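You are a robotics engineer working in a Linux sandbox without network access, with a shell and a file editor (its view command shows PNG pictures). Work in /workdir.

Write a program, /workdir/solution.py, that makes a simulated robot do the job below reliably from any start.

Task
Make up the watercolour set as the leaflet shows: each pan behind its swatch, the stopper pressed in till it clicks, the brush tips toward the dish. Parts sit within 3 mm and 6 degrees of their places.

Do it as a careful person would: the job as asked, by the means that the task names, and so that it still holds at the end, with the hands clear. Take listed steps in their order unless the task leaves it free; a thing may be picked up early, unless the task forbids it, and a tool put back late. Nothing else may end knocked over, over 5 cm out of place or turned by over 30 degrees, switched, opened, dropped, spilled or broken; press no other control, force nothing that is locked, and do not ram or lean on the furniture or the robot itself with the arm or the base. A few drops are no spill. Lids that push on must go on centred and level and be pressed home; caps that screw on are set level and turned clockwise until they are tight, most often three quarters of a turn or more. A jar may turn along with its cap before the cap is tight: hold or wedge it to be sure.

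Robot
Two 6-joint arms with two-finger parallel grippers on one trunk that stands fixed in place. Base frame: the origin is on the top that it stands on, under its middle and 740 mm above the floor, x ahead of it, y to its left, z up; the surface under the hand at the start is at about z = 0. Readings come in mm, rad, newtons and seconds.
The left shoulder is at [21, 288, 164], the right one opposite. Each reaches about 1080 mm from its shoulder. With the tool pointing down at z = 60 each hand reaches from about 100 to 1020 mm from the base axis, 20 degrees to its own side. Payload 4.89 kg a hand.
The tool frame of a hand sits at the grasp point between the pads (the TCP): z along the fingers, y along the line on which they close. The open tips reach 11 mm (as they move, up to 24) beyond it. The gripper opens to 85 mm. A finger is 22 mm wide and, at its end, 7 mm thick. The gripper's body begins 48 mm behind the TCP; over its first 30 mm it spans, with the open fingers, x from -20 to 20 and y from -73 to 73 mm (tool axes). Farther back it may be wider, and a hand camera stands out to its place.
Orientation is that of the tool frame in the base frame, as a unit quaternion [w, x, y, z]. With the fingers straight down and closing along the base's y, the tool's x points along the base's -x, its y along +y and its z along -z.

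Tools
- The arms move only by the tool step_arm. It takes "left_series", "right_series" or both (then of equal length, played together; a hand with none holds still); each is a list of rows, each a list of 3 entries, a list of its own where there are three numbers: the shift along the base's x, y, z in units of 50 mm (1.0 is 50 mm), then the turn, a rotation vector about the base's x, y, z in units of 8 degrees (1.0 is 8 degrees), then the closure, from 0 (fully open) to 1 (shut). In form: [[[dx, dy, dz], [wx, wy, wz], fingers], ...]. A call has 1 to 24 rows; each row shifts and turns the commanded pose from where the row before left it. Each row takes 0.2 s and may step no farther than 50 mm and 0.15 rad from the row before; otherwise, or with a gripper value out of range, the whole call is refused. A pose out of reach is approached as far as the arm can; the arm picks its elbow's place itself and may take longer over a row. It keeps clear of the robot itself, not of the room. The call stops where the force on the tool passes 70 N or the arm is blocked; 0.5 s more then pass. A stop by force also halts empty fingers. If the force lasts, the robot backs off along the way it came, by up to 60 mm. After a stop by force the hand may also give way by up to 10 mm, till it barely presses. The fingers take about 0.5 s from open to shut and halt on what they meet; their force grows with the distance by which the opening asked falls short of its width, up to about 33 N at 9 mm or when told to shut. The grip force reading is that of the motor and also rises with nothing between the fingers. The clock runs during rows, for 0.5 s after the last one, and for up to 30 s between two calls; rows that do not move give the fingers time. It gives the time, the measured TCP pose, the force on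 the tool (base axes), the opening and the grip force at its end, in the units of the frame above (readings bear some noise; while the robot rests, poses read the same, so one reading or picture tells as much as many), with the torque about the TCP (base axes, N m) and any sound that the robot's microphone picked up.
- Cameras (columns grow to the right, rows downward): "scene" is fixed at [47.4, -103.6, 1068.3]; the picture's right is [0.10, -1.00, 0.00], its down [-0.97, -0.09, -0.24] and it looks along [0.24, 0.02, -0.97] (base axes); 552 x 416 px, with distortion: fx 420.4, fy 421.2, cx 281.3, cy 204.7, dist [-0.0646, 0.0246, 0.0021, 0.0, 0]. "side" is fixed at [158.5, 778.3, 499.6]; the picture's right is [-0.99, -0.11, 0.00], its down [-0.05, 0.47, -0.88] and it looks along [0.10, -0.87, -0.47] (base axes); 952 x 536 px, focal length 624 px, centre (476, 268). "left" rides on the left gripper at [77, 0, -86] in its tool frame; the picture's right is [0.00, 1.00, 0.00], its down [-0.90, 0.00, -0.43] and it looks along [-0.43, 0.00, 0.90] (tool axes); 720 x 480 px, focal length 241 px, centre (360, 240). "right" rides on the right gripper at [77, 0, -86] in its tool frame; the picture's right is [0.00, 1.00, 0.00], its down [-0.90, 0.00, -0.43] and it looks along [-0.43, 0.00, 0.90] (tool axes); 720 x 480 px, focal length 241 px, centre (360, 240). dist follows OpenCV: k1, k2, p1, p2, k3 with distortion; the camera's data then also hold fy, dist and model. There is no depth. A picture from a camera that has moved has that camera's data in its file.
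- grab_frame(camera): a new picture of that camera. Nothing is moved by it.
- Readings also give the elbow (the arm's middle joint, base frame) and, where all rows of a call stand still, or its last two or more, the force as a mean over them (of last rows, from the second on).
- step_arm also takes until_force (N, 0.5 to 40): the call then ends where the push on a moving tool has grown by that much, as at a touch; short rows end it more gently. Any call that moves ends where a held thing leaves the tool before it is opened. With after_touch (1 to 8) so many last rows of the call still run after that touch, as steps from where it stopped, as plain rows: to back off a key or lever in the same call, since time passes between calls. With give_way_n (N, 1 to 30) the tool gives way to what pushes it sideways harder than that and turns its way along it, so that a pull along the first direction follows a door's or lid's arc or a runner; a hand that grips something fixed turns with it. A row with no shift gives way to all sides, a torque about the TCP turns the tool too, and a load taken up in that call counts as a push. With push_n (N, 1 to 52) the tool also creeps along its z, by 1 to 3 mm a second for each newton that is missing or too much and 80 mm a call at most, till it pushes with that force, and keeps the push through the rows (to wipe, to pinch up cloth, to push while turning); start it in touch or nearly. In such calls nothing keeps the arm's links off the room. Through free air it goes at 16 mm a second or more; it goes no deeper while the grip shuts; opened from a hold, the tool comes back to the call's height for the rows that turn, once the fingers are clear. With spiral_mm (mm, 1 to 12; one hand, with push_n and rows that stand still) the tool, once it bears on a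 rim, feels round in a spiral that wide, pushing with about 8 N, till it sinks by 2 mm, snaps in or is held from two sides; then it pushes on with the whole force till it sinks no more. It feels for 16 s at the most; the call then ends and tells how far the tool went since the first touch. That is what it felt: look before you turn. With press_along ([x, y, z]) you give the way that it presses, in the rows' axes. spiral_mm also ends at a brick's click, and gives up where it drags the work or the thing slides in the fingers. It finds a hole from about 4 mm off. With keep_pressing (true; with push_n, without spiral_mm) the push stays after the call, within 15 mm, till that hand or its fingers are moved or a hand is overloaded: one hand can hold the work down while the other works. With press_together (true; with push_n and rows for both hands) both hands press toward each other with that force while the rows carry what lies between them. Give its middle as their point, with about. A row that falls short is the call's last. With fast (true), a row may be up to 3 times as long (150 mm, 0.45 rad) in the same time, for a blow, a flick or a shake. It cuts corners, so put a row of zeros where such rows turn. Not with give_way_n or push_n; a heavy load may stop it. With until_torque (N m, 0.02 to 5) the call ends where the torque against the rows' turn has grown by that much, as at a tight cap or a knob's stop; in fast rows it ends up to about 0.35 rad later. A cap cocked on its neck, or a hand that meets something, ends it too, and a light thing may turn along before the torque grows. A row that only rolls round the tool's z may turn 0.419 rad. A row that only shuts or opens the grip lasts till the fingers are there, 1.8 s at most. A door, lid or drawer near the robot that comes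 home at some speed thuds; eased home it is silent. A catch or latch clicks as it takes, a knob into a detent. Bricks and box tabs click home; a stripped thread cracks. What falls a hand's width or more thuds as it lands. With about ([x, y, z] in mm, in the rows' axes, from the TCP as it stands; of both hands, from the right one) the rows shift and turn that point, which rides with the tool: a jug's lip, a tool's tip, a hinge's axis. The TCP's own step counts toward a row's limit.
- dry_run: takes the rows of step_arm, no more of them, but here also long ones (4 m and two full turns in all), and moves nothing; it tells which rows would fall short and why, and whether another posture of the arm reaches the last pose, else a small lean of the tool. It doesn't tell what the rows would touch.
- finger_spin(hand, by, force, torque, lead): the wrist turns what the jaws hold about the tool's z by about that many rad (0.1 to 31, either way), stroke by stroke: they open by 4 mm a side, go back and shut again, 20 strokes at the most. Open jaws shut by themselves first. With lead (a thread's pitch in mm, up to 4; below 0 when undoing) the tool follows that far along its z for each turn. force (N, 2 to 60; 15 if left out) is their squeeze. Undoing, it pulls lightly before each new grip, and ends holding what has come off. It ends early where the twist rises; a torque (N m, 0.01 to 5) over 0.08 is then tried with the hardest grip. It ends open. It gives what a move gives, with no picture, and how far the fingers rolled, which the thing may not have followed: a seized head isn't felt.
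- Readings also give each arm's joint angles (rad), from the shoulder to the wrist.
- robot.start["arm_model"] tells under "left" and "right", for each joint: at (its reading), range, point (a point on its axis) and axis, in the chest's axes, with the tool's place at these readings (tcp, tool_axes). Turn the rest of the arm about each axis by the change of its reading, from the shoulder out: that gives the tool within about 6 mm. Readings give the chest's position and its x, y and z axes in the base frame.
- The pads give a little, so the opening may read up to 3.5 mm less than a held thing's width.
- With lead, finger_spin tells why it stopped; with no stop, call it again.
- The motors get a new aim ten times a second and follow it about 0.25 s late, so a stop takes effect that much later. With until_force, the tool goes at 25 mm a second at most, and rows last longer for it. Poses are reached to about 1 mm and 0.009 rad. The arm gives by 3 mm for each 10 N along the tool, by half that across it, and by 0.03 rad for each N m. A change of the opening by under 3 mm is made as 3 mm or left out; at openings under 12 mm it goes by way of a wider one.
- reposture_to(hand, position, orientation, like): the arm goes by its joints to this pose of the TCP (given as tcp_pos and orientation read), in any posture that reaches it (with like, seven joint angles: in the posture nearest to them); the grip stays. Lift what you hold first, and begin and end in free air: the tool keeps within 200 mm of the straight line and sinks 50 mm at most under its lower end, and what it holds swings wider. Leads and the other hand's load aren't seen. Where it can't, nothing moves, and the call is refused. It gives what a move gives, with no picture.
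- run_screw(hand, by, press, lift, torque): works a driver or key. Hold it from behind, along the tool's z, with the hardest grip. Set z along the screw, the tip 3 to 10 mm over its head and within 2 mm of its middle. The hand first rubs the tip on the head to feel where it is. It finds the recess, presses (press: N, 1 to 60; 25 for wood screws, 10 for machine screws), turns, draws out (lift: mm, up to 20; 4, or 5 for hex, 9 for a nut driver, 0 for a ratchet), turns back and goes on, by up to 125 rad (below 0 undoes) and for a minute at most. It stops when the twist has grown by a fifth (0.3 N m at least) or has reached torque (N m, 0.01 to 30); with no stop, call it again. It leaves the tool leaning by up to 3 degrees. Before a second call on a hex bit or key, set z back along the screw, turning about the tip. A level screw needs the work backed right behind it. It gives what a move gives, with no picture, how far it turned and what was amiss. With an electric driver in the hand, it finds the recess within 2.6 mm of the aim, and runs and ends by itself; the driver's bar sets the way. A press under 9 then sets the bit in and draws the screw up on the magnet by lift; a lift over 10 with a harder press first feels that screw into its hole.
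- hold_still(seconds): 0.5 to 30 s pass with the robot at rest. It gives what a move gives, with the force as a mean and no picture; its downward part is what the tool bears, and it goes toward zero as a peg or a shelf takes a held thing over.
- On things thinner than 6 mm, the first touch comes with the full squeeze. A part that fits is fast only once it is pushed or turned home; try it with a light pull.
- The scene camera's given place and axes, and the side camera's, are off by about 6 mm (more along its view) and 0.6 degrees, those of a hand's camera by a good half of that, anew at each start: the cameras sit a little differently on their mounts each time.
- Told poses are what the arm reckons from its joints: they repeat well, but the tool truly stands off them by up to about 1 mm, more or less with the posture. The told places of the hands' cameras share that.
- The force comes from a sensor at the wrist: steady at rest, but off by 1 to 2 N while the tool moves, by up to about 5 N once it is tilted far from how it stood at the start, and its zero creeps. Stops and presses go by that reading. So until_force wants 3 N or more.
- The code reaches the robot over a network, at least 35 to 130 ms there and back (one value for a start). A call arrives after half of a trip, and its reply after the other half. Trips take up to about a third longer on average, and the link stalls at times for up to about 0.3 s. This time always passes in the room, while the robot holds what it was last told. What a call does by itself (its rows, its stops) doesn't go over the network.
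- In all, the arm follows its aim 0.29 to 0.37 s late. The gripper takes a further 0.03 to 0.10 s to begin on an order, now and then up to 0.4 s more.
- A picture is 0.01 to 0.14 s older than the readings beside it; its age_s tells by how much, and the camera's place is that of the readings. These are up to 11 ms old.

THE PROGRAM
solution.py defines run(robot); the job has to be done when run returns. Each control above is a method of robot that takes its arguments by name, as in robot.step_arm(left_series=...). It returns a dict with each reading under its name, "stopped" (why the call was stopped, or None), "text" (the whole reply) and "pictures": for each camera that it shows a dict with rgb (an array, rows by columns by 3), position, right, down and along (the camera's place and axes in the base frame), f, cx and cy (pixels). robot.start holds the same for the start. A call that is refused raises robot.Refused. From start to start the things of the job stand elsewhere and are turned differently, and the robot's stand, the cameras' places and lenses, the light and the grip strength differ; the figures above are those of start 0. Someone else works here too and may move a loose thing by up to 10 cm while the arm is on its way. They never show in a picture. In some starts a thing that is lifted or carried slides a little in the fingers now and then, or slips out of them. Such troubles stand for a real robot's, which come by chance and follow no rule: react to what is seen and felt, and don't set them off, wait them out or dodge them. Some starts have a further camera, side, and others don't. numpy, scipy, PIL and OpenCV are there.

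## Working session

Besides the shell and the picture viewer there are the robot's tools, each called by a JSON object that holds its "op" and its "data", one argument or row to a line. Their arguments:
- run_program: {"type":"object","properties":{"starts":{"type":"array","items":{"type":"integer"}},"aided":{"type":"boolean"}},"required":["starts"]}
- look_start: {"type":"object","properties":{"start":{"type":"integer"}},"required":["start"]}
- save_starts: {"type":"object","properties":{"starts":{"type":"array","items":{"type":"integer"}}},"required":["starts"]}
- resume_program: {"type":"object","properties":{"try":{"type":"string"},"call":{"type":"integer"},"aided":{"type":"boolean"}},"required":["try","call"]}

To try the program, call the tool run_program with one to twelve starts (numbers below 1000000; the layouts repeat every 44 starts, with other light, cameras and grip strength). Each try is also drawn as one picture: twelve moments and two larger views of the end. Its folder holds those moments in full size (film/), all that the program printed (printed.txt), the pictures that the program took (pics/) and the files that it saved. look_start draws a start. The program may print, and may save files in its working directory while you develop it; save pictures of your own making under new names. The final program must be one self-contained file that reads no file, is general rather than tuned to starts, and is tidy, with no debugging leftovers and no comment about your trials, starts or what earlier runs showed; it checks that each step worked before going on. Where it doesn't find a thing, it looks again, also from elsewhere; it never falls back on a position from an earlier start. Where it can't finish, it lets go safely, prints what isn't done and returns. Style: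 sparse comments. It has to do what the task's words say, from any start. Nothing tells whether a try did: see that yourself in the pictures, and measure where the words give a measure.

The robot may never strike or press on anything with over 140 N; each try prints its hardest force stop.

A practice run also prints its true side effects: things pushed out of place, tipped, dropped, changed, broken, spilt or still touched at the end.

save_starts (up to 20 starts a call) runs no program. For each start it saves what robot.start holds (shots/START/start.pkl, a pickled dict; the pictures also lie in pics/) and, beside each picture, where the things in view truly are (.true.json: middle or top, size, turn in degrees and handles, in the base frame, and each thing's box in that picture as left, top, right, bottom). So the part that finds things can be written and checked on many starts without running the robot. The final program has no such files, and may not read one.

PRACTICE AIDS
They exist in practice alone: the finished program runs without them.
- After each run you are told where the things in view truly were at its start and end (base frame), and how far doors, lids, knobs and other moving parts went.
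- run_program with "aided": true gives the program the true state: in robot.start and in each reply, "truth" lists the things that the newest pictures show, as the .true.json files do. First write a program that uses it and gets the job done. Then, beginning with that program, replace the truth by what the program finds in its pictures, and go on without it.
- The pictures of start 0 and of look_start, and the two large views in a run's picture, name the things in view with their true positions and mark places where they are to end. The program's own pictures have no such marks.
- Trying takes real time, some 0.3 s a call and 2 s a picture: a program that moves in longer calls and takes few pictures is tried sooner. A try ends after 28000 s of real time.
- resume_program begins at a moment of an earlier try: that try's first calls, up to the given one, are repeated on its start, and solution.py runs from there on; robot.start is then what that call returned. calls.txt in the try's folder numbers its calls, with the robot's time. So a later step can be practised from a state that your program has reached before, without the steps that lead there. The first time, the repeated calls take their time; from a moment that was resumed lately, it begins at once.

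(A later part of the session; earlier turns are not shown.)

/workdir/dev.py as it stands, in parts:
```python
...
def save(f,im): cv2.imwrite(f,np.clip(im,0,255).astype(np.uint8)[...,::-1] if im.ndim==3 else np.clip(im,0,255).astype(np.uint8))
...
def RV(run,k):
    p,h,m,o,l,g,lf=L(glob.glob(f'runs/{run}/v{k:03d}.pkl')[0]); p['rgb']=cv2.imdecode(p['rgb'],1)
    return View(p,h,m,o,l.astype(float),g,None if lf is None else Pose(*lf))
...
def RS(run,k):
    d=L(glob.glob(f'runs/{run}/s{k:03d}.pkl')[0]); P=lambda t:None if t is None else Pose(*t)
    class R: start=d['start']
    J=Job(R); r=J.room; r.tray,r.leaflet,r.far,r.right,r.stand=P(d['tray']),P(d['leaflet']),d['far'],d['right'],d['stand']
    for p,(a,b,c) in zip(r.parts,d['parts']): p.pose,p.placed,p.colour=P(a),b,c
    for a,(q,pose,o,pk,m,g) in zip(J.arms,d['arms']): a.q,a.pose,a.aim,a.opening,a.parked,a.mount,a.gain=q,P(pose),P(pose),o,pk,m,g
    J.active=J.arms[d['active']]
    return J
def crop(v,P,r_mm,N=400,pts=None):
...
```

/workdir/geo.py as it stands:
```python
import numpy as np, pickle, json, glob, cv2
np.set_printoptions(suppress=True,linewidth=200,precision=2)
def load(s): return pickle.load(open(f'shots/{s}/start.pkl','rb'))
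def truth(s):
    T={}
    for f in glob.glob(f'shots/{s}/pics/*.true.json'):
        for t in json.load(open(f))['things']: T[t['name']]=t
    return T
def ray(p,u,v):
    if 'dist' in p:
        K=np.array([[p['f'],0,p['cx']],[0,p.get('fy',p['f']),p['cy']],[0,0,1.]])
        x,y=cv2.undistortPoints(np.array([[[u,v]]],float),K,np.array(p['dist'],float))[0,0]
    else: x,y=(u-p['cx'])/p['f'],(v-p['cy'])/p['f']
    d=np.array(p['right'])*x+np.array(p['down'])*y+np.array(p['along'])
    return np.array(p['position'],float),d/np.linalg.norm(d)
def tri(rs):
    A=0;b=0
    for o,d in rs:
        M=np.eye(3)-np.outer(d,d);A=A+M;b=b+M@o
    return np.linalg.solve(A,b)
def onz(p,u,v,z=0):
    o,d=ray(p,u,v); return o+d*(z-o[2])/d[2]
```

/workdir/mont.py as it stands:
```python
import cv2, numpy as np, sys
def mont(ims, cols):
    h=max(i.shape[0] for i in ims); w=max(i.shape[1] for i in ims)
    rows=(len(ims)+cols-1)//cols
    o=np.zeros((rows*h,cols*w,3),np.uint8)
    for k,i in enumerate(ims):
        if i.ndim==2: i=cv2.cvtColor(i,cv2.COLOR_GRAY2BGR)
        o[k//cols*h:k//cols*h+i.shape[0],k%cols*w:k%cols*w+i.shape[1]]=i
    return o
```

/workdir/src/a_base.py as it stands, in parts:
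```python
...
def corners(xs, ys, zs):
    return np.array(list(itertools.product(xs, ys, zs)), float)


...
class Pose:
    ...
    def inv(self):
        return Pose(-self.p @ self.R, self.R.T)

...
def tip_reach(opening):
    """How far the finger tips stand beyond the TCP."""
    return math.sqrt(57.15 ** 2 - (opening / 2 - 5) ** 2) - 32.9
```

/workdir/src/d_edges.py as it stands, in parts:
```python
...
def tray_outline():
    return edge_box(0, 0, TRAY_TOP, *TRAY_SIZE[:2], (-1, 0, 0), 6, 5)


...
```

```bash
cd /workdir && cat xdbg.py; cat u10.py; N=14 python st.py 014 | cut -c1-170 | head -130; sed -n 1,60p runs/014_start2/printed.txt | cut -c1-200
```

```text
import pickle as _pk
np.set_printoptions(suppress=True,linewidth=200,precision=2)
_N=[0,0]
def dbg(*a):
    if a: print(*[round(float(x),2) if isinstance(x,(float,np.floating)) else x for x in a])
def _picture(self,links,leaflet):
    picture=self.robot.grab_frame(camera=self.hand)['pictures'][self.hand]
    view=View(picture,self.hand,self.mount,self.opening,links,self.gain,leaflet)
    p=dict(picture); p['rgb']=cv2.imencode('.png',p['rgb'],[cv2.IMWRITE_PNG_COMPRESSION,1])[1]
    _pk.dump((p,self.hand,self.mount,self.opening,links.astype(np.float32),self.gain,None if leaflet is None else (leaflet.p,leaflet.R)),open(f'v{_N[0]:03d}.pkl','wb'))
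    print(f'[v{_N[0]}]',end=' '); _N[0]+=1
    self.gain=view.gain
    return view
Arm.picture=_picture
def _P(p): return None if p is None else (p.p,p.R)
def _snap(J):
    r=J.room
    _pk.dump(dict(start={k:v for k,v in J.arms[0].robot.start.items() if k!='pictures'},tray=_P(r.tray),leaflet=_P(r.leaflet),far=r.far,right=r.right,stand=r.stand,
      parts=[(_P(p.pose),p.placed,p.colour) for p in r.parts],arms=[(a.q,_P(a.pose),a.opening,a.parked,a.mount,a.gain) for a in J.arms],active=J.arms.index(J.active)),open(f's{_N[1]:03d}.pkl','wb'))
    print(f'[s{_N[1]}]',end=' '); _N[1]+=1
_plan=Job.plan
def _plan2(self,*a,**k):
    _snap(self); return _plan(self,*a,**k)
Job.plan=_plan2
_read=Arm.read
def _read2(self,reply):
    _read(self,reply)
    for k in reply:
        if 'sound' in k or 'hear' in k: print('SOUND',k,reply[k])
    if reply['stopped'] and 'as much as was asked' not in reply['stopped']: print('STOP',reply['t'],self.pose.p,reply['stopped'][:200])
Arm.read=_read2
_run=run
def run(robot):
    try: _run(robot)
    finally: print('\n'+' '*2600+'\nend')
from dev import *
ims=[]
for run,k,s,i in (('014_start1',26,3,3),('014_start14',18,1,1),('014_start6',13,0,0),('014_start6',62,13,10)):
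    J=RS(run,s); part=J.room.parts[i]; v0=RV(run,k-1); v=RV(run,k)
    p0=PAN.fit([v0],part.pose,part.colour,reaches=(6,3,2)).pose
    f=PAN.fit([v],p0,part.colour)
    e=PAN.edges(v,f.pose,part.colour); m=match_edges(v,e,f.pose,3); miss=m.linearise(f.pose)[0]
    print(run,f.support,f.pose.p-p0.p,len(e),m.sought)
    for ax,sg in ((0,1),(0,-1),(1,1),(1,-1)):
        sel=np.abs(m.points[:,ax]-sg*(8.2,13.7)[ax])<0.01; print('   ',ax,sg,miss[sel])
    ims.append(crop(v,f.pose([0,0,15]),30,450,f.pose(e[:,:3])))
save('v/a.png',np.vstack([np.hstack(ims[:2]),np.hstack(ims[2:])]))
== 014_start1 retries 2/4
    v30 pink pan down 3
    v31 pink pan tray 0.99 [ 1.5  2.6 -0. ]
    v31 pink pan seated 0.8 [ 0.4 -2.5 -0. ] 1.35
    v31 (right,0,0p0) pink pan: the pink pan does not sit in its place
    v34 pink pan pre 0.86 [-0.4 -3.1]
    v34 STOP 230.1 [320.5  25.3  50.6] stopped in row 3 (right hand): the held thing left the tool; the commanded pose is now the measured one
    v34 (right,0,0p0) pink pan: the fingers missed the pink pan
    v37 pink pan pre 1.0 [0.2 3.4]
    v38 STOP 255.5 [323.9  33.2  73.2] stopped in row 3 (left hand): the held thing left the tool; the commanded pose is now the measured one
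    v38 (left,180,0p0) pink pan: stopped in row 3 (left hand): the held thing left the tool; the commanded pose is now the measured one
    v54 pink pan pre 0.56 [0.6 1.8]
    v54 (right,0,12p0) pink pan: the fingers missed the pink pan
    v59 pink pan tray 0.48 [ 0.6  2.4 -0. ]
    v59 (left,180,-12p0) pink pan: the tray is not where it was
== 014_start2 retries 3/19
    v35 blue pan hand 1.0 slid [ 0.2 -0.  -2.2] [ 0. -1.  0.]
    v43 green pan hand 1.0 slid [ 0.   0.1 -1.5] [ 0. -0.  0.]
    v49 (left,0,0p0) brown pan: the fingers missed the brown pan
    v54 brown pan hand 1.0 slid [ 0.1 -0.  -2.3] [-0. -1. -0.]
    v55 brown pan hand 1.0 slid [ 0.1 -0.  -2.2] [-0. -1. -0.]
    v94 (right,180,0p0) Not done: []
== 014_start3 retries 2/18
    v16 orange pan pre 0.0 [0. 0.]
    v16 (left,180,0p0) orange pan: the orange pan is not where it was
    v58 (left,180,0p0) grey pan: the fingers met something at the grey pan
    v61 (left,0,0p0) grey pan: the fingers met something at the grey pan
    v64 (left,180,-12p0) grey pan: the fingers met something at the grey pan
    v67 (right,0,0p0) grey pan: the fingers met something at the grey pan
    v70 (right,180,0p0) grey pan: the fingers met something at the grey pan
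    v73 (right,0,-12p0) grey pan: the fingers met something at the grey pan
    v76 (right,0,12p0) grey pan: the fingers met something at the grey pan
    v101 back brush pre 0.65 [-0.8  0.3]
    v105 front brush pre 0.65 [-1.   0.6]
    v108 (right,180,0p0) Not done: ['grey pan']
== 014_start4 retries 1/19
    v59 black pan hand 1.0 slid [ 0.1  0.  -2.4] [ 0. -1. -0.]
    v75 left rest hand 1.0 slid [-0.2  0.  -2.1] [ 0. -0. -0.]
    v88 (right,180,0p0) Not done: []
== 014_start6 retries 5/19
    v17 STOP 91.7 [418.8 157.7  42.2] stopped in row 3 (left hand): it sank and bears again, or is held from two sides; the commanded pose is now the measured
    v17 yellow pan down 3
    v35 (left,180,-48p0) blue pan: the fingers met something at the blue pan
    v42 blue pan hand 1.0 slid [ 0.1  0.1 -1.6] [-0. -1. -0.]
    v54 beige pan hand 0.98 slid [ 0.9 -0.   2. ] [-0. -7. -0.]
    v66 grey pan down 3
    v67 grey pan tray 0.96 [2.8 0.6 0.4]
    v67 grey pan seated 0.82 [ 0.3 -2.8 -0.4] 0.87
    v67 (left,180,0p0) grey pan: the grey pan does not sit in its place
    v70 grey pan pre 0.98 [-0.2  2.6]
    v71 STOP 489.0 [370.   53.6  68.9] stopped in row 3 (left hand): the held thing left the tool; the commanded pose is now the measured one
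    v71 (left,180,0p0) grey pan: stopped in row 3 (left hand): the held thing left the tool; the commanded pose is now the measured one
    v74 grey pan pre 0.96 [-0.3 -3. ]
    v74 (left,0,0p0) grey pan: the fingers missed the grey pan
== 014_start7 retries 2/19
    v14 yellow pan hand 1.0 slid [ 0.5 -0.1 -0. ] [-0. -4. -0.]
    v70 stopper pre 0.0 [0. 0.]
    v70 (right,0,0p0) stopper: the stopper is not where it was
    v94 (right,180,0p0) Not done: []
== 014_start8 retries 2/19
    v54 grey pan hand 0.91 slid [-0.2  0.1 -1.7] [-0.  1. -0.]
    v71 stopper seated 0.42 [ 1.1 -0.5  0. ] -3.96
    v71 (left,240,0p0) stopper: the stopper does not sit in its place
    v99 (left,240,0p0) stopper: the stopper was not found
    v101 left rest held 0.56
    v102 left rest hand 0.68 slid [  0.2  -0.4 -13.6] [-3. -0.  0.]
    v109 right rest down 3
    v113 back brush tray 0.83 [ 7.2 -4.9 -0.3]
    v114 back brush hand 0.78 slid [ 0.2  0.1 -1.8] [-0.  3. -0.]
    v115 back brush seated 0.63 [ 2.1  0.6 -0.1] 0.36
    v119 (left,0,0p0) Not done: ['stopper']
== 014_start14 retries 4/19
    v22 STOP 114.7 [321.4  77.7  43.9] stopped in row 3 (left hand): it sank and bears again, or is held from two sides; the commanded pose is now the measure
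    v22 orange pan down 3
    v78 stopper seated 0.58 [ 0.5  0.7 -0.1] -2.79
    v94 front brush held 0.57
    v96 (right,180,0p0) Not done: []
[v0] [v1] [v2] [v3] [v4] [v5] [v6] [v7] [v8] [v9] [v10] [v11] stock yellow pan [367.79 168.75  -0.  ] 144.29 0.96 0.08
stock orange pan [224.89 260.12  -0.  ] 96.2 1.0 0.36
stock red pan [455.05 289.54   0.  ] 118.98 0.97 0.41
stock pink pan [358.95 358.94   0.  ] 35.2 1.0 0.26
stock purple pan [447.73 182.48   0.  ] 100.44 0.91 0.31
stock blue pan [275.76 329.65  -0.  ] 46.17 1.0 0.36
stock teal pan [388.76 284.07   0.  ] 94.13 0.98 0.19
stock green pan [434.34 235.97   0.  ] 83.19 0.94 0.16
stock beige pan [210.66 164.98   0.  ] 51.0 1.0 0.06
stock brown pan [516.63 353.22   0.  ] 68.16 1.0 0.33
stock grey pan [294.39 209.35  -0.  ] 116.3 1.0 0.06
stock black pan [323.87 263.8   -0.  ] 26.28 1.0 0.32
stock left rest [ 277.47 -208.79   -0.  ] 121.49 1.0 0.0
stock right rest [ 160.93 -102.45   -0.  ] 99.92 0.97 0.02
stock dish [ 205.69 -269.41   -0.  ] 0.01 0.96 0.02
stock pot [187.47 -21.55   0.  ] 1.87 0.84 0.08
stock stopper [ 331.01 -311.48   -0.  ] 1.2 0.98 0.01
stock back brush [ 444.14 -252.77   18.  ] -90.04 0.91 0.04
stock front brush [ 488.21 -253.06   18.  ] -89.93 0.82 0.09
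[s0] plan yellow pan ('left', 180, 0) 0 44.0 23.4 True
[v12] pre yellow pan 1.0 50 [-0.35  0.07  0.  ]
at [-0.31  0.42 -0.33]
grip 30.7 [0.38 0.89 1.33]
[v13] held 0.91 [-0.16  0.26 30.11] bias [ 0.35  0.   -0.66] [ 0.01 -2.69  0.17]
[v14]   tray 1.0 410 [-0.62  0.53 -0.05] 0.05
  hand 1.0 slid [0.28 0.   0.04] [ 0.01 -2.15  0.11] rel [ 0.93  1.26 16.89] [ 0.21 -2.37 -0.25]
  down 0 miss [ 0.76 -0.31 -0.21] end [ 0.96 -0.31  5.39] [-0.4  1.3  1.4] stopped in row 4 ( None
[v15]   tray 1.0 386 [-0.41 -0.2  -0.19] -0.02
  hand 1.0 slid [0.24 0.   0.06] [ 0.   -1.85  0.1 ] rel [0.28 0.85 5.52] [-0.03  0.07 -0.24]
  down 1 miss [ 0.37  0.18 -0.08] end [-0.43  0.28  0.62] [-0.3  0.1  2.6] stopped in row 6 ( None
[v16]   tray 1.0 442 [ 0.48  0.41 -0.25] 0.07
seated yellow pan 1.0 50 [0.08 0.12 0.22] -0.32
[s1] plan orange pan ('left', 180, -12) 0 44.0 87.0 True
[v17] pre orange pan 1.0 50 [-0.4  -0.17 -0.  ]
at [-0.43 -0.12 -0.43]
grip 30.7 [-0.22 -0.97  1.07]
[v18] held 1.0 [-2.47  0.07 31.4 ] bias [ 0.13  0.   -0.25] [ 0.   -1.08 -0.02]
[v19]   tray 1.0 428 [-0.08 -0.15 -0.18] 0.02
  hand 1.0 slid [0.   0.   0.06] [ 0.01 -0.04  0.15] rel [ 0.33  0.07 16.68] [0.14 0.04 0.17]
  down 0 miss [ 0.08 -0.27  0.28] end [-0.12 -0.27  0.48] [-0.2  1.9  3. ] stopped in row 6 ( None
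[v20]   tray 1.0 457 [ 0.04  0.07 -0.26] -0.03
seated orange pan 1.0 50 [0.46 0.04 0.3 ] 0.22
[s2] plan red pan ('left', 180, 0) 0 44.0 112.3 True
[v21] pre red pan 1.0 50 [-0.42 -0.77 -0.  ]
at [ 0.17 -0.27 -0.44]
grip 30.7 [-0.82  1.    1.73]
[v22] held 1.0 [-0.05 -0.08 29.97] bias [-0.02 -0.    0.04] [-0.    0.19 -0.01]
[v23]   tray 1.0 389 [-0.19  0.   -0.19] 0.0
  hand 1.0 slid [ 0.07  0.   -0.09] [ 0.   -0.56  0.  ] rel [ 0.7  -0.58 16.75] [-0.04 -0.51 -0.2 ]
  down 0 miss [ 1.03 -0.17  0.15] end [ 0.93 -0.37  0.35] [-0.9  0.8  1.8] stopped in row 6 ( None
[v24]   tray 1.0 432 [ 0.3   0.1  -0.09] -0.01
seated red pan 1.0 50 [0.2  0.48 0.01] 0.03
[s3] plan pink pan ('left', 0, 0) 0 44.0 140.3 True
[v25] pre pink pan 1.0 50 [-0.05 -0.12  0.  ]
at [-0.18  0.3   0.21]
grip 31.4 [-0.54  1.58  1.5 ]
[v26] held 0.97 [-0.25  0.31 30.46] bias [-0.12  0.22 -0.19] [-0.03  0.93  0.02]
[v27]   tray 0.98 372 [ 0.08 -1.08 -0.26] -0.03
  hand 0.95 slid [-0.13 -0.08 -0.12] [-0.04  1.08  0.42] rel [-0.46 -0.14 16.38] [0.06 1.24 0.41]
  down 0 miss [-0.08 -0.18 -0.09] end [ 0.42 -0.28 -0.39] [-1.4  1.   6.7]  None
```

```bash
cd /workdir && cat > u11.py <<'E'
from dev import *
ims=[]
for run,k in (('014_start1',26),('014_start1',28),('014_start14',18),('014_start14',20),('014_start6',62),('014_start6',64)):
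    v=RV(run,k)
    ims.append(crop(v,v.tool([0,0,18]),38,500))
save('v/a.png',np.vstack([np.hstack(ims[0::2]),np.hstack(ims[1::2])]))
E
python u11.py
```

```text
(no output)
```

View /workdir/v/a.png

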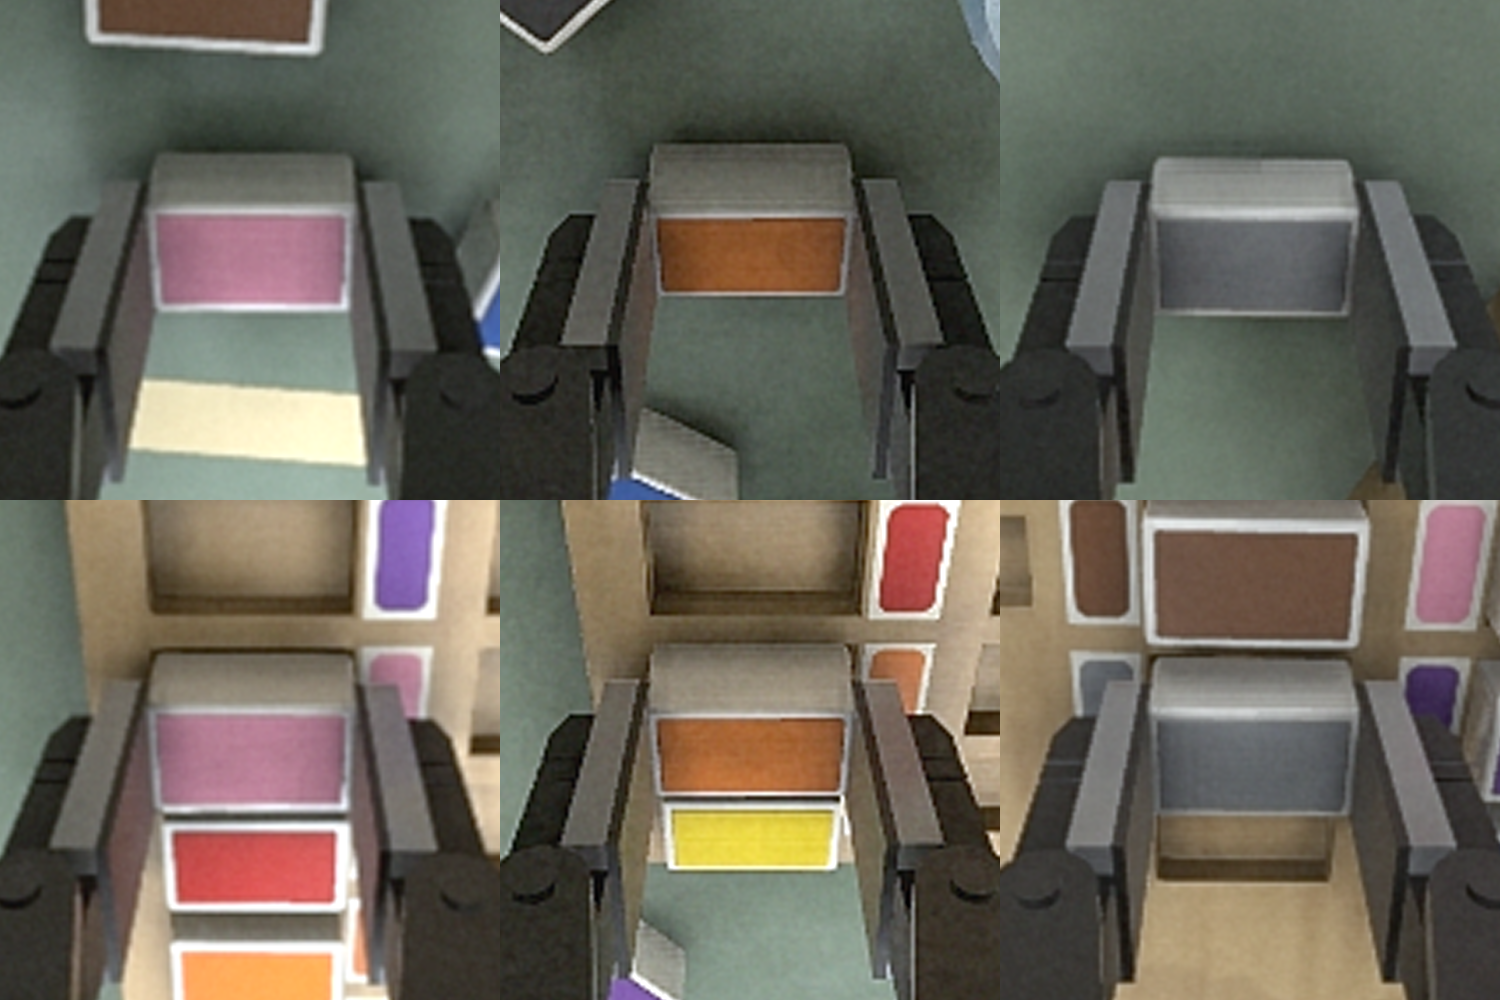

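```bash
cd /workdir && grep -n -A32 "plan pot" runs/014_start8/printed.txt | cut -c1-190 | head -60; echo ......; grep -A42 "plan left rest" runs/014_start8/printed.txt | cut -c1-190 | head -50
```

```text
148:[s12] plan pot ('left', 300, 0) 0 53.0 444.5 True
149-[v60] pre pot 0.93 89 [ 0.84 -0.2  -0.  ]
150-at [ 0.54  0.01 -0.07]
151-grip 40.0 [ 0.5  -0.55  0.97]
152-[v61] held 0.86 [ 0.22  0.5  40.67] bias [ 0.08 -0.1   0.19] [-0.35 -0.23 -0.  ]
153-[v62]   tray 0.97 173 [ 0.2  -0.2  -0.21] -0.01
154-  hand 0.84 slid [-0.02 -0.1   0.19] [-0.2  -0.11  0.  ] rel [-0.62 -0.95 17.31] [ 0.02 -0.09  0.  ]
155-  down 0 miss [-0.78  0.05 -0.19] end [-0.38 -0.15  0.21] [0.4 0.  1.5] stopped in row 6 ( None
156-[v63]   tray 1.0 195 [-0.16  0.22 -0.09] 0.04
157-seated pot 0.78 75 [-0.18 -0.53  0.06] 1.24
158-[s13] plan dish ('left', 300, 0) 0 61.0 470.2 True
159-[v64] pre dish 1.0 100 [ 0.98 -0.44 -0.  ]
160-at [0.28 0.61 0.59]
161-grip 47.9 [0.03 0.78 1.19]
162-[v65] held 0.84 [-0.67  0.48 28.63] bias [ 0.03 -0.01  0.  ] [-0.15 -0.09  0.  ]
163-[v66]   tray 0.99 152 [-0.19 -0.43 -0.04] -0.11
164-  hand 0.83 slid [-0.04 -0.06  0.15] [-0.21 -0.07 -0.  ] rel [-0.45 -0.85 17.04] [-0.16  0.15 -0.  ]
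165-  down 0 miss [-0.14 -0.2  -0.06] end [ 0.16 -0.3   0.34] [ 0.4 -0.4  2.2] stopped in row 6 ( None
166-[v67]   tray 1.0 169 [-0.02  0.17 -0.11] 0.05
167-seated dish 0.97 97 [0.26 0.07 0.21] 0.19
168-[s14] plan stopper ('left', 240, 0) 0 53.0 492.7 True
169-[v68] pre stopper 0.84 42 [ 0.59 -0.49  0.  ]
170-at [0.17 0.25 0.06]
171-grip 40.8 [0.13 0.56 1.04]
172-[v69] held 1.0 [-0.23  0.45 30.65] bias [ 0.01 -0.   -0.02] [ 0.03 -0.01 -0.  ]
173-[v70]   tray 1.0 159 [0.29 0.17 0.27] 0.05
174-  hand 0.88 slid [-0.03 -0.01  0.08] [-0.17  0.09  0.  ] rel [-1.07 -0.5  16.53] [-0.22 -0.21 -0.  ]
175-  down 0 miss [-0.14 -0.23  0.22] end [-0.04 -0.23  1.72] [0.4 0.6 2.4] stopped in row 7 ( None
176-[v71]   tray 1.0 176 [-0.24  0.11  0.07] -0.02
177-seated stopper 0.42 21 [ 1.06 -0.48  0.01] -3.96
178-stopper: the stopper does not sit in its place
179-[v72] [v73] [v74] stock left rest [ 223.12 -130.41   -0.  ] 27.02 0.99 -0.09
180-[v75] [v76] [v77] [v78] [v79] [v80] [v81] [v82] [v83] [v84] [v85] [v86] stock left rest [ 222.73 -130.26    0.  ] 27.15 0.96 -0.08
......
[s15] plan left rest ('left', -90, -12) 0 27.0 629.5 True
[v100] pre left rest 0.74 52 [ 1.75  1.2  -0.  ]
at [ 0.48 -0.4   0.4 ]
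grip 13.9 [ 0.4  -0.24  1.33]
[v101] held 0.56 [-2.4  -0.29 35.04] bias [ 0.03 -0.07  1.51] [-0.58 -0.02  0.02]
[v102]   tray 0.99 241 [-0.26 -0.48 -0.3 ] 0.01
  hand 0.68 slid [  0.25  -0.37 -13.61] [-2.72 -0.08  0.23] rel [-0.01 -0.99  3.27] [-2.53  0.19  0.62]
  down 0 miss [-0.09  0.5  -0.01] end [ 0.31 -0.3  -2.51] [ 0.9 -0.3  0.3]  None
[v103]   tray 0.99 245 [-0.18  0.02 -0.29] 0.0
seated left rest 0.8 56 [-0.4  -0.02  0.19] -0.04
[s16] plan right rest ('left', -90, 0) 0 27.0 660.6 True
[v104] pre right rest 1.0 70 [ 0.64  0.04 -0.  ]
at [0.22 0.52 0.3 ]
grip 13.9 [0.36 0.66 1.18]
[v105] held 1.0 [-0.78  0.48 32.62] bias [-0.01  0.03 -0.07] [ 0.18  0.01 -0.02]
[v106]   tray 1.0 215 [ 0.15 -0.04 -0.09] 0.0
  hand 1.0 slid [-0.06  0.    0.01] [ 0.01 -0.   -0.06] rel [ 0.34 -0.97 16.95] [0.26 0.13 0.07]
  down 0 miss [0.09 0.68 0.06] end [0.09 0.38 4.96] [ 0.4 -0.2  0.4] stopped in row 4 ( None
[v107]   tray 0.95 191 [ 0.18 -0.01  0.  ] 0.03
  hand 1.0 slid [-0.06  0.   -0.02] [ 0.02 -0.   -0.14] rel [-0.61  0.24  4.7 ] [ 0.28  0.07 -0.03]
  down 1 miss [ 0.09  0.46 -0.09] end [0.49 0.26 4.21] [ 0.3  0.7 -1. ] stopped in row 5 ( None
[v108]   tray 0.99 206 [-0.16 -0.12 -0.16] -0.04
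  hand 1.0 slid [-0.03  0.   -0.02] [ 0.02  0.   -0.13] rel [-0.32  0.14  4.27] [-0.25  0.37  0.02]
  down 2 miss [-0.02  0.01  0.26] end [-0.02 -0.09  4.16] [ 0.9  0.  -0.3] stopped in row 5 ( None
[v109]   tray 0.96 192 [-0.05  0.24 -0.07] -0.01
  hand 1.0 slid [-0.04  0.   -0.01] [ 0.03  0.   -0.12] rel [0.13 0.17 4.37] [ 0.02 -0.33  0.03]
  down 3 miss [0.06 0.04 0.37] end [-0.74  1.44 -0.03] [0.32 0.36 7.56]  None
[v110]   tray 1.0 242 [-0.52  0.88 -0.24] -0.17
seated right rest 1.0 66 [-0.44 -0.07  0.13] 0.02
[s17] plan back brush ('left', 0, 0) 0 25.0 716.4 True
[v111] pre back brush 0.81 101 [ 0.58 -0.12 -0.  ]
at [ 0.18  0.18 -0.3 ]
grip 11.6 [0.12 0.02 1.48]
[v112] held 0.88 [-22.37   0.42  20.13] bias [-0.   -0.01 -0.13] [-0.   -0.05 -0.01]
[v113]   tray 0.83 100 [ 7.16 -4.89 -0.3 ] 1.59
  hand 0.78 slid [-0.03  0.13 -0.2 ] [-0.01 -0.44 -0.04] rel [-5.47 -6.25 16.81] [-0.27 -1.1  -1.34]
  down 0 miss [-0.14  0.2   0.57] end [ 0.86 -0.4   4.37] [0.7 0.1 0.1] stopped in row 6 ( None
[v114]   tray 0.94 136 [ 0.55 -0.63 -0.16] -0.01
  hand 0.78 slid [ 0.17  0.11 -1.83] [-0.    2.88 -0.  ] rel [-0.07  0.77  2.86] [-0.37  2.92  0.22]
  down 1 miss [-0.07 -0.26 -0.03] end [ 0.53 -0.26  2.37] [0.8 0.1 1. ] stopped in row 6 ( None
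[v115]   tray 0.87 155 [-0.95  0.06  0.11] -0.18
seated back brush 0.63 77 [ 2.1   0.58 -0.07] 0.36
[s18] plan front brush ('left', 0, 0) 0 25.0 746.8 True
```

```bash
cd /workdir && cat > u11.py <<'E'
from dev import *
run=sys.argv[1]; ims=[]
R=float(sys.argv[2]); 
for k in sys.argv[3:]:
    v=RV(run,int(k))
    im=crop(v,v.tool([0,0,30]),R,400); cv2.putText(im,k,(5,20),0,0.7,(255,255,0),2); ims.append(im)
while len(ims)%4: ims.append(ims[0]*0)
save('v/a.png',np.vstack([np.hstack(ims[i:i+4]) for i in range(0,len(ims),4)]))
E
python u11.py 014_start8 75 60 61 62 63 68 69 70 71 100 101 102 103
```

```text
(no output)
```

View /workdir/v/a.png

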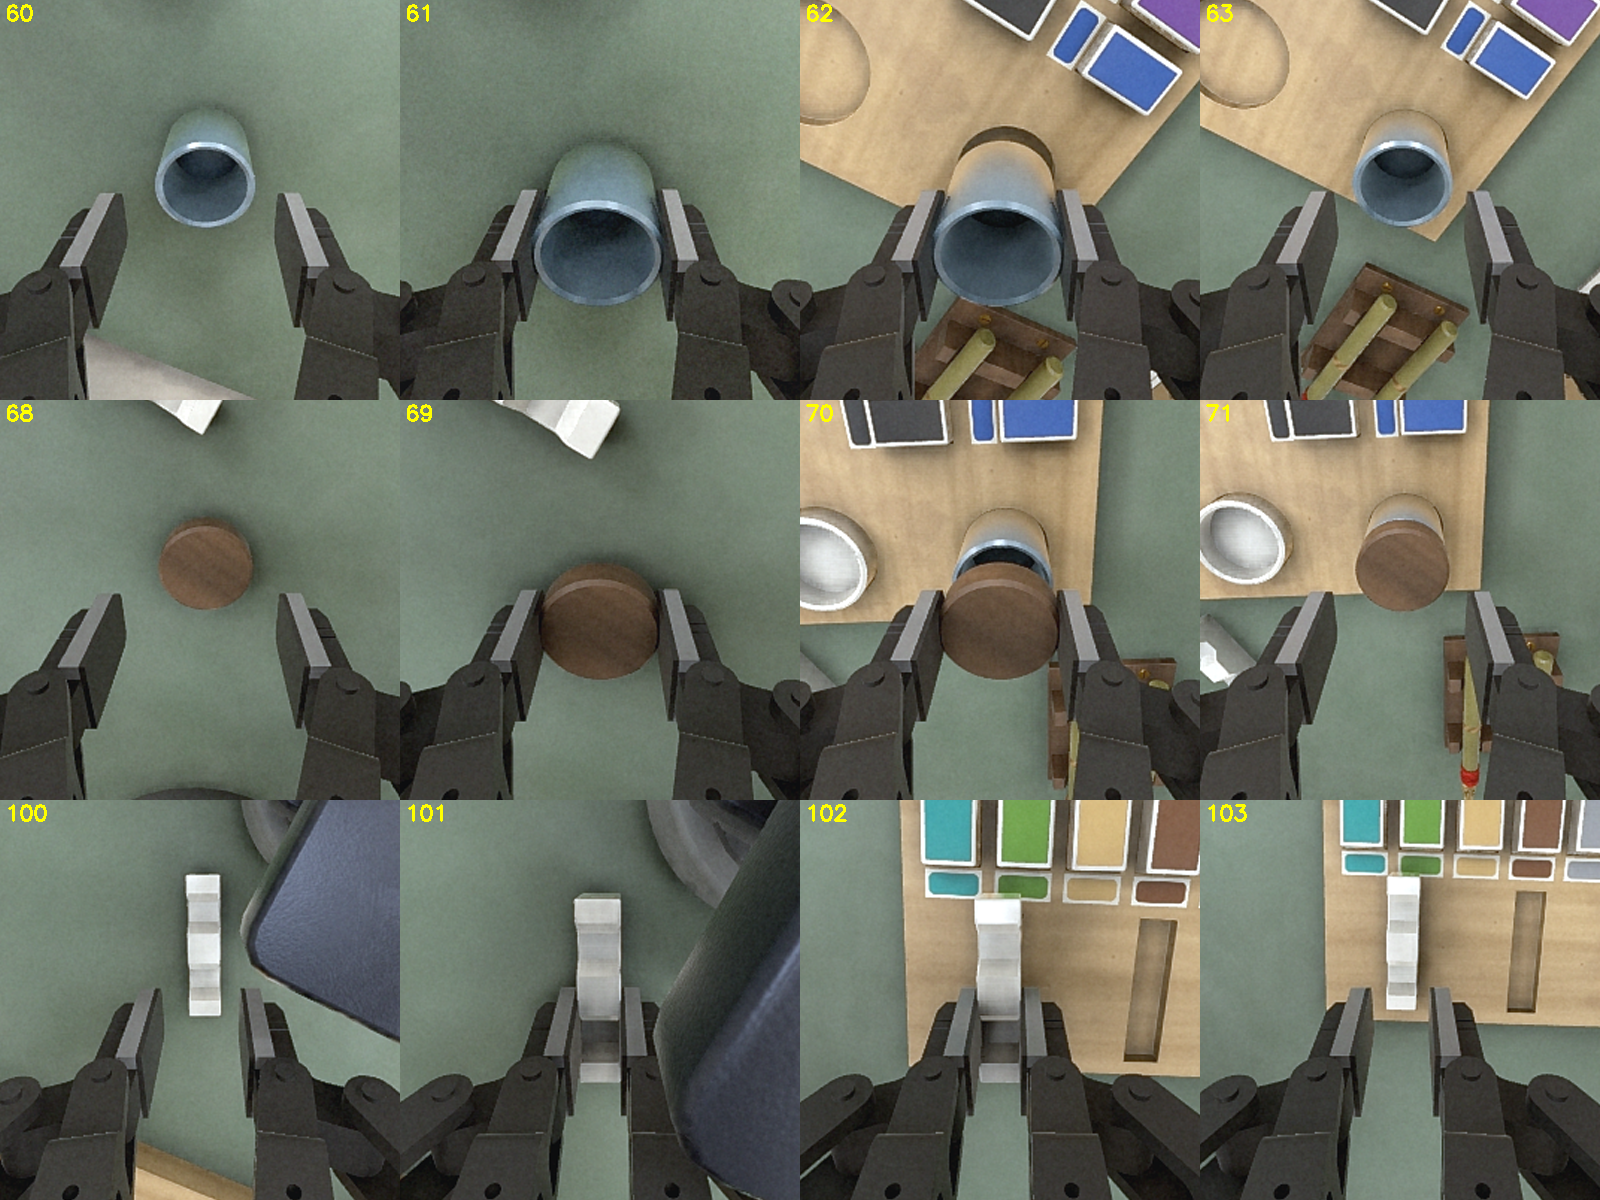

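```bash
cd /workdir && grep -A70 "plan pot" runs/014_start6/printed.txt | cut -c1-170 | head -64; echo ......; grep -A8 "plan grey pan" runs/014_start3/printed.txt | cut -c1-170 | head -24; grep -n "stock" runs/014_start3/printed.txt | head -19 | cut -c1-100; python u11.py 014_start3 75 58 61 64 67
```

```text
[s22] plan pot ('right', 60, 0) 0 53.0 617.8 True
[v91] pre pot 0.99 95 [-0.3   0.06 -0.  ]
at [-0.24  0.1   0.6 ]
grip 38.8 [-1.09  0.51 -0.32]
[v92] held 0.91 [-0.32  0.49 40.98] bias [-0.01 -0.07 -0.15] [-0.19  0.09 -0.  ]
[v93]   tray 0.96 198 [-0.11  0.23 -0.05] 0.02
  hand 0.88 slid [-0.08 -0.03 -0.27] [-0.18  0.12  0.  ] rel [ 0.51 -0.08 15.88] [-0.36  0.21  0.  ]
  down 0 miss [-0.37  0.46  0.08] end [ 0.33  0.06 -0.52] [-0.7 -0.3  3.9]  None
[v94]   tray 0.97 215 [-0.15 -0.22 -0.08] 0.0
seated pot 0.84 81 [-0.4   0.33 -0.06] -0.01
[s23] plan dish ('right', 30, 0) 0 61.0 649.5 True
[v95] pre dish 0.98 98 [0.21 0.12 0.  ]
at [ 0.01 -0.05 -0.63]
grip 48.0 [-0.98  0.5  -0.47]
[v96] held 0.92 [ 0.07  0.54 27.92] bias [-0.06 -0.   -0.08] [-0.23  0.34 -0.  ]
[v97]   tray 0.94 161 [ 0.26 -0.41  0.17] -0.05
  hand 0.85 slid [ 0.05 -0.12  0.01] [-0.09  0.08 -0.  ] rel [ 0.58 -0.66 15.89] [0.11 0.22 0.  ]
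  down 0 miss [-0.06  0.26  0.5 ] end [0.14 0.26 0.1 ] [-1.4  0.4  0.3] stopped in row 6 ( None
[v98]   tray 0.97 188 [-0.11  0.06  0.18] 0.0
seated dish 0.99 99 [-0.31  0.34 -0.25] -1.57
[s24] plan stopper ('right', 0, -12) 0 53.0 673.9 True
[v99] pre stopper 0.96 48 [ 0.24  0.24 -0.  ]
at [ 0.11 -0.15  0.29]
grip 40.5 [-1.63  0.85 -0.26]
[v100] held 0.72 [-2.83  1.06 33.13] bias [-0.06 -0.04 -0.22] [0.02 0.36 0.  ]
[v101]   tray 0.96 216 [ 0.23  0.15 -0.07] 0.07
  hand 0.67 slid [ 0.11 -0.12  0.44] [-0.02 -0.79  0.  ] rel [ 0.31 -0.96 15.85] [-0.   -0.65  0.  ]
  down 0 miss [ 0.25 -0.53 -0.6 ] end [ 0.85 -0.13  1.5 ] [-1.8 -0.1  1.3] stopped in row 7 ( None
[v102]   tray 0.97 235 [-0.18  0.01  0.02] -0.02
seated stopper 0.62 31 [ 0.85  0.53 -0.08] 3.14
SOUND heard snap
press [0.58 0.07 0.87] [-1.6 -0.6  1.2] True
[s25] plan left rest ('left', 90, 0) 1 27.0 538.4 True
[v103] pre left rest 1.0 70 [-0.21 -0.06 -0.  ]
at [-0.1  -0.47 -0.86]
grip 14.0 [0.61 0.58 0.72]
[v104] held 1.0 [ 0.32  0.09 31.79] bias [-0.   -0.02 -0.05] [-0.13 -0.01  0.02]
[v105]   tray 0.98 261 [-0.8   0.23  0.29] -0.06
  hand 1.0 slid [-0.03 -0.06 -1.41] [-0.42 -0.    0.19] rel [ 0.31 -0.28 15.4 ] [-0.45 -0.27  0.47]
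  down 0 miss [-0.21 -0.62 -0.2 ] end [-0.31  0.08  5.2 ] [ 0.3  1.  -0.5] stopped in row 4 ( None
[v106]   tray 1.0 242 [ 0.06 -0.05  0.31] 0.09
  hand 1.0 slid [-0.03 -0.07 -1.4 ] [-0.38  0.    0.2 ] rel [0.06 0.01 5.12] [0.1  0.   0.03]
  down 1 miss [0.14 0.16 0.12] end [ 0.04 -0.24  0.52] [0.9 0.8 1.1] stopped in row 6 ( None
[v107]   tray 0.96 248 [ 0.17 -0.09  0.18] -0.02
seated left rest 1.0 70 [ 0.02  0.15 -0.  ] 0.28
[s26] plan right rest ('right', -90, -12) 0 27.0 719.7 True
[v108] pre right rest 1.0 70 [0.21 0.17 0.  ]
at [-0.39 -0.2  -0.19]
grip 14.0 [-0.95  1.05 -0.27]
[v109] held 1.0 [-3.84  0.62 34.1 ] bias [-0.01  0.01 -0.01] [ 0.05  0.01 -0.02]
[v110]   tray 0.95 212 [ 0.17 -0.38  0.12] 0.09
  hand 0.97 slid [-0.17  0.2   0.25] [ 1.38 -0.01 -0.24] rel [-0.38 -0.95 15.7 ] [ 1.57  0.11 -0.17]
  down 0 miss [0.22 0.02 0.24] end [ 0.22 -0.18  5.64] [-0.9 -0.7 -1.4] stopped in row 4 ( None
[v111]   tray 0.95 233 [-0.21 -0.37  0.22] -0.02
  hand 0.97 slid [-0.17  0.23  0.27] [ 1.61 -0.   -0.32] rel [-0.23  0.38  5.33] [0.13 0.17 0.26]
  down 1 miss [-0.8   0.23  0.83] end [0.2  0.43 0.33] [-1.7 -1.6  4.5]  None
[v112]   tray 0.96 249 [ 0.14  0.3  -0.04] -0.04
seated right rest 1.0 70 [0.11 0.25 0.05] -0.13
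[s27] plan back brush ('right', 180, 0) 0 25.0 795.4 True
[v113] pre back brush 0.85 105 [-0.66  0.49 -0.  ]
at [-0.01  0.68  0.23]
grip 11.6 [-1.12  0.11 -0.67]
[v114] held 0.91 [22.48  0.44 20.32] bias [ 0.02  0.01 -0.02] [-0.    0.33 -0.02]
[v115]   tray 0.93 173 [-0.23  0.48 -0.03] -0.02
......
[s11] plan grey pan ('left', 180, 0) 0 44.0 370.8 True
[v58] pre grey pan 1.0 50 [-0.09  0.35  0.  ]
grey pan: the fingers met something at the grey pan
[v59] [v60] stock grey pan [232.25  87.6   -0.  ] 88.26 1.0 0.03
stock black pan [283.37 156.14  -0.  ] 92.59 1.0 0.09
[s12] plan grey pan ('left', 0, 0) 0 44.0 382.5 True
[v61] pre grey pan 1.0 50 [0.09 0.2  0.  ]
grey pan: the fingers met something at the grey pan
[v62] [v63] stock grey pan [232.39  87.56  -0.  ] 88.3 1.0 0.04
stock black pan [283.57 156.21  -0.  ] 92.66 1.0 0.09
[s13] plan grey pan ('left', 180, -12) 0 44.0 397.2 True
[v64] pre grey pan 1.0 50 [-0.   -0.07  0.  ]
grey pan: the fingers met something at the grey pan
[v65] [v66] stock grey pan [232.37  87.79  -0.  ] 88.31 1.0 0.02
stock black pan [283.56 156.39  -0.  ] 92.33 1.0 0.1
[s14] plan grey pan ('right', 0, 0) 0 44.0 253.1 True
[v67] pre grey pan 1.0 50 [-0.52 -0.46 -0.  ]
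grey pan: the fingers met something at the grey pan
[v68] [v69] stock grey pan [232.01  87.27  -0.  ] 88.28 0.94 0.07
stock black pan [283.09 156.41  -0.  ] 93.33 0.74 0.23
[s15] plan grey pan ('right', 180, 0) 0 44.0 429.4 True
[v70] pre grey pan 1.0 50 [ 0.33  0.13 -0.  ]
grey pan: the fingers met something at the grey pan
[v71] [v72] stock grey pan [232.25  87.11  -0.  ] 87.46 0.98 0.05
1:[v0] [v1] [v2] [v3] [v4] [v5] [v6] [v7] [v8] [v9] [v10] [v11] stock yellow pan [485.86 102.53  -0.
2:stock orange pan [292.13 230.8   -0.  ] 102.63 1.0 0.25
3:stock red pan [358.85 184.48  -0.  ] 51.61 0.95 0.3
4:stock pink pan [242.71 229.8   -0.  ] 81.66 1.0 0.11
5:stock purple pan [461.59 170.6    0.  ] 67.3 0.94 0.25
6:stock blue pan [274.31 341.77  -0.  ] 74.56 1.0 0.29
7:stock teal pan [359.46 300.04  -0.  ] 22.13 1.0 0.08
8:stock green pan [415.35 268.41  -0.  ] 106.66 0.95 0.09
9:stock beige pan [172.87 181.85  -0.  ] 108.0 1.0 0.07
10:stock brown pan [470.35 309.15  -0.  ] 111.89 0.83 0.31
11:stock grey pan [232.46  87.23  -0.  ] 88.17 1.0 0.14
12:stock black pan [283.6  155.95  -0.  ] 92.54 0.93 0.34
13:stock left rest [ 349.63 -365.82   -0.  ] 90.43 0.97 0.01
14:stock right rest [ 387.67 -160.04   -0.  ] 93.73 0.94 0.03
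15:stock dish [ 217.44 -322.65    0.  ] 1.38 1.0 0.0
16:stock pot [ 219.91 -216.03    0.  ] -4.72 0.97 0.02
17:stock stopper [ 309.07 -201.92   -0.  ] -0.05 0.89 0.06
18:stock back brush [ 443.88 -251.3    18.  ] -89.97 0.91 0.04
19:stock front brush [ 487.85 -251.49   18.  ] -89.82 0.79 0.1
```

View /workdir/v/a.png

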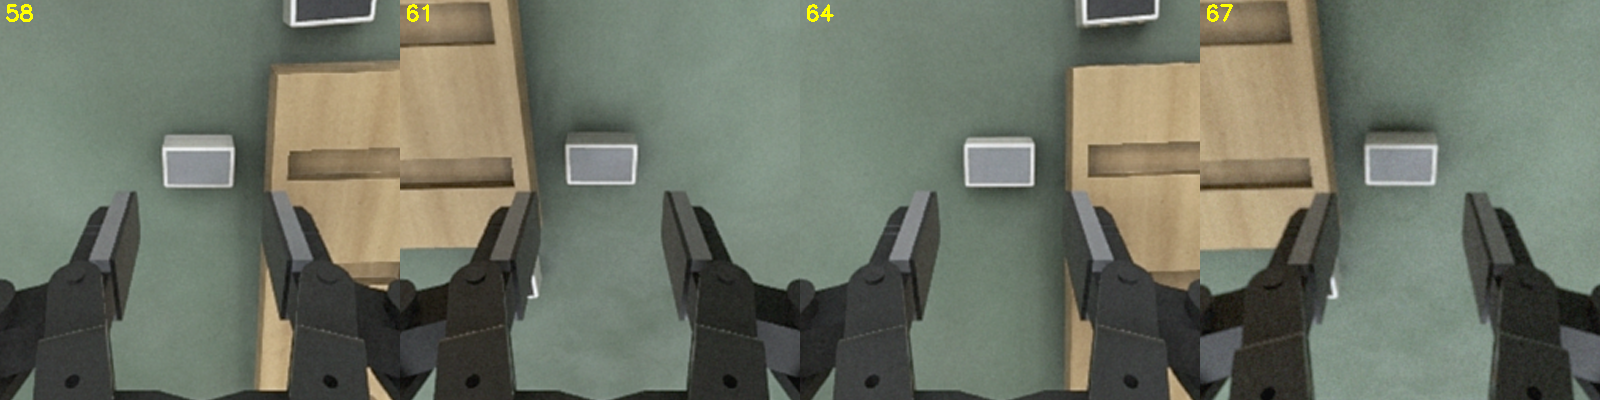

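```bash
cd /workdir && cat > u12.py <<'E'
from dev import *
J=RS('014_start3',11); r=J.room; part=r.parts[10]
print(r.tray.p,np.degrees(r.tray.yaw),(r.tray.inv()@part.pose).p,np.degrees((r.tray.inv()@part.pose).yaw))
v=RV('014_start3',58); print(v.opening, v.tool.p)
e=np.r_[tray_outline()[:,:3],tray_outline()[:,:3]*[1,1,0]]
ims=[crop(v,v.tool([0,15,30]),45,700,r.tray(e))]
v=RV('014_start3',57); h=v.opening/2; t=tip_reach(v.opening)
pts=corners((11,),(h,h+7,h+10,-h,-h-7,-h-10),np.arange(t,t-40,-5))
ims.append(crop(v,v.tool([0,0,10]),45,700,v.tool(pts)))
save('v/a.png',np.hstack(ims))
E
python u12.py; grep -n "step_arm" runs/014_start3/calls.txt | sed -n 1,3p | cut -c1-250; awk '$0~/^ *3[0-9][0-9]/' runs/014_start3/calls.txt | sed -n 1,12p | cut -c1-260; ls runs/014_start3 | grep -v pkl
```

```text
[354.97   0.62   0.  ] -90.06255211654621 [ -86.47 -122.61   -0.  ] 178.23152175580398
43.9 [233.21  87.71  72.13]
2:2 2.0 s step_arm
4:4 4.5 s step_arm
7:7 7.0 s step_arm
300 373.1 s step_arm
301 373.1 s grab_frame
302 374.1 s step_arm
303 376.0 s step_arm
304 377.2 s step_arm
305 377.3 s dry_run
306 379.5 s step_arm
307 379.5 s grab_frame
308 379.8 s dry_run
309 382.5 s step_arm
310 382.6 s grab_frame
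311 383.3 s dry_run
calls.txt
film
film.png
pics
printed.txt
solution.py
```

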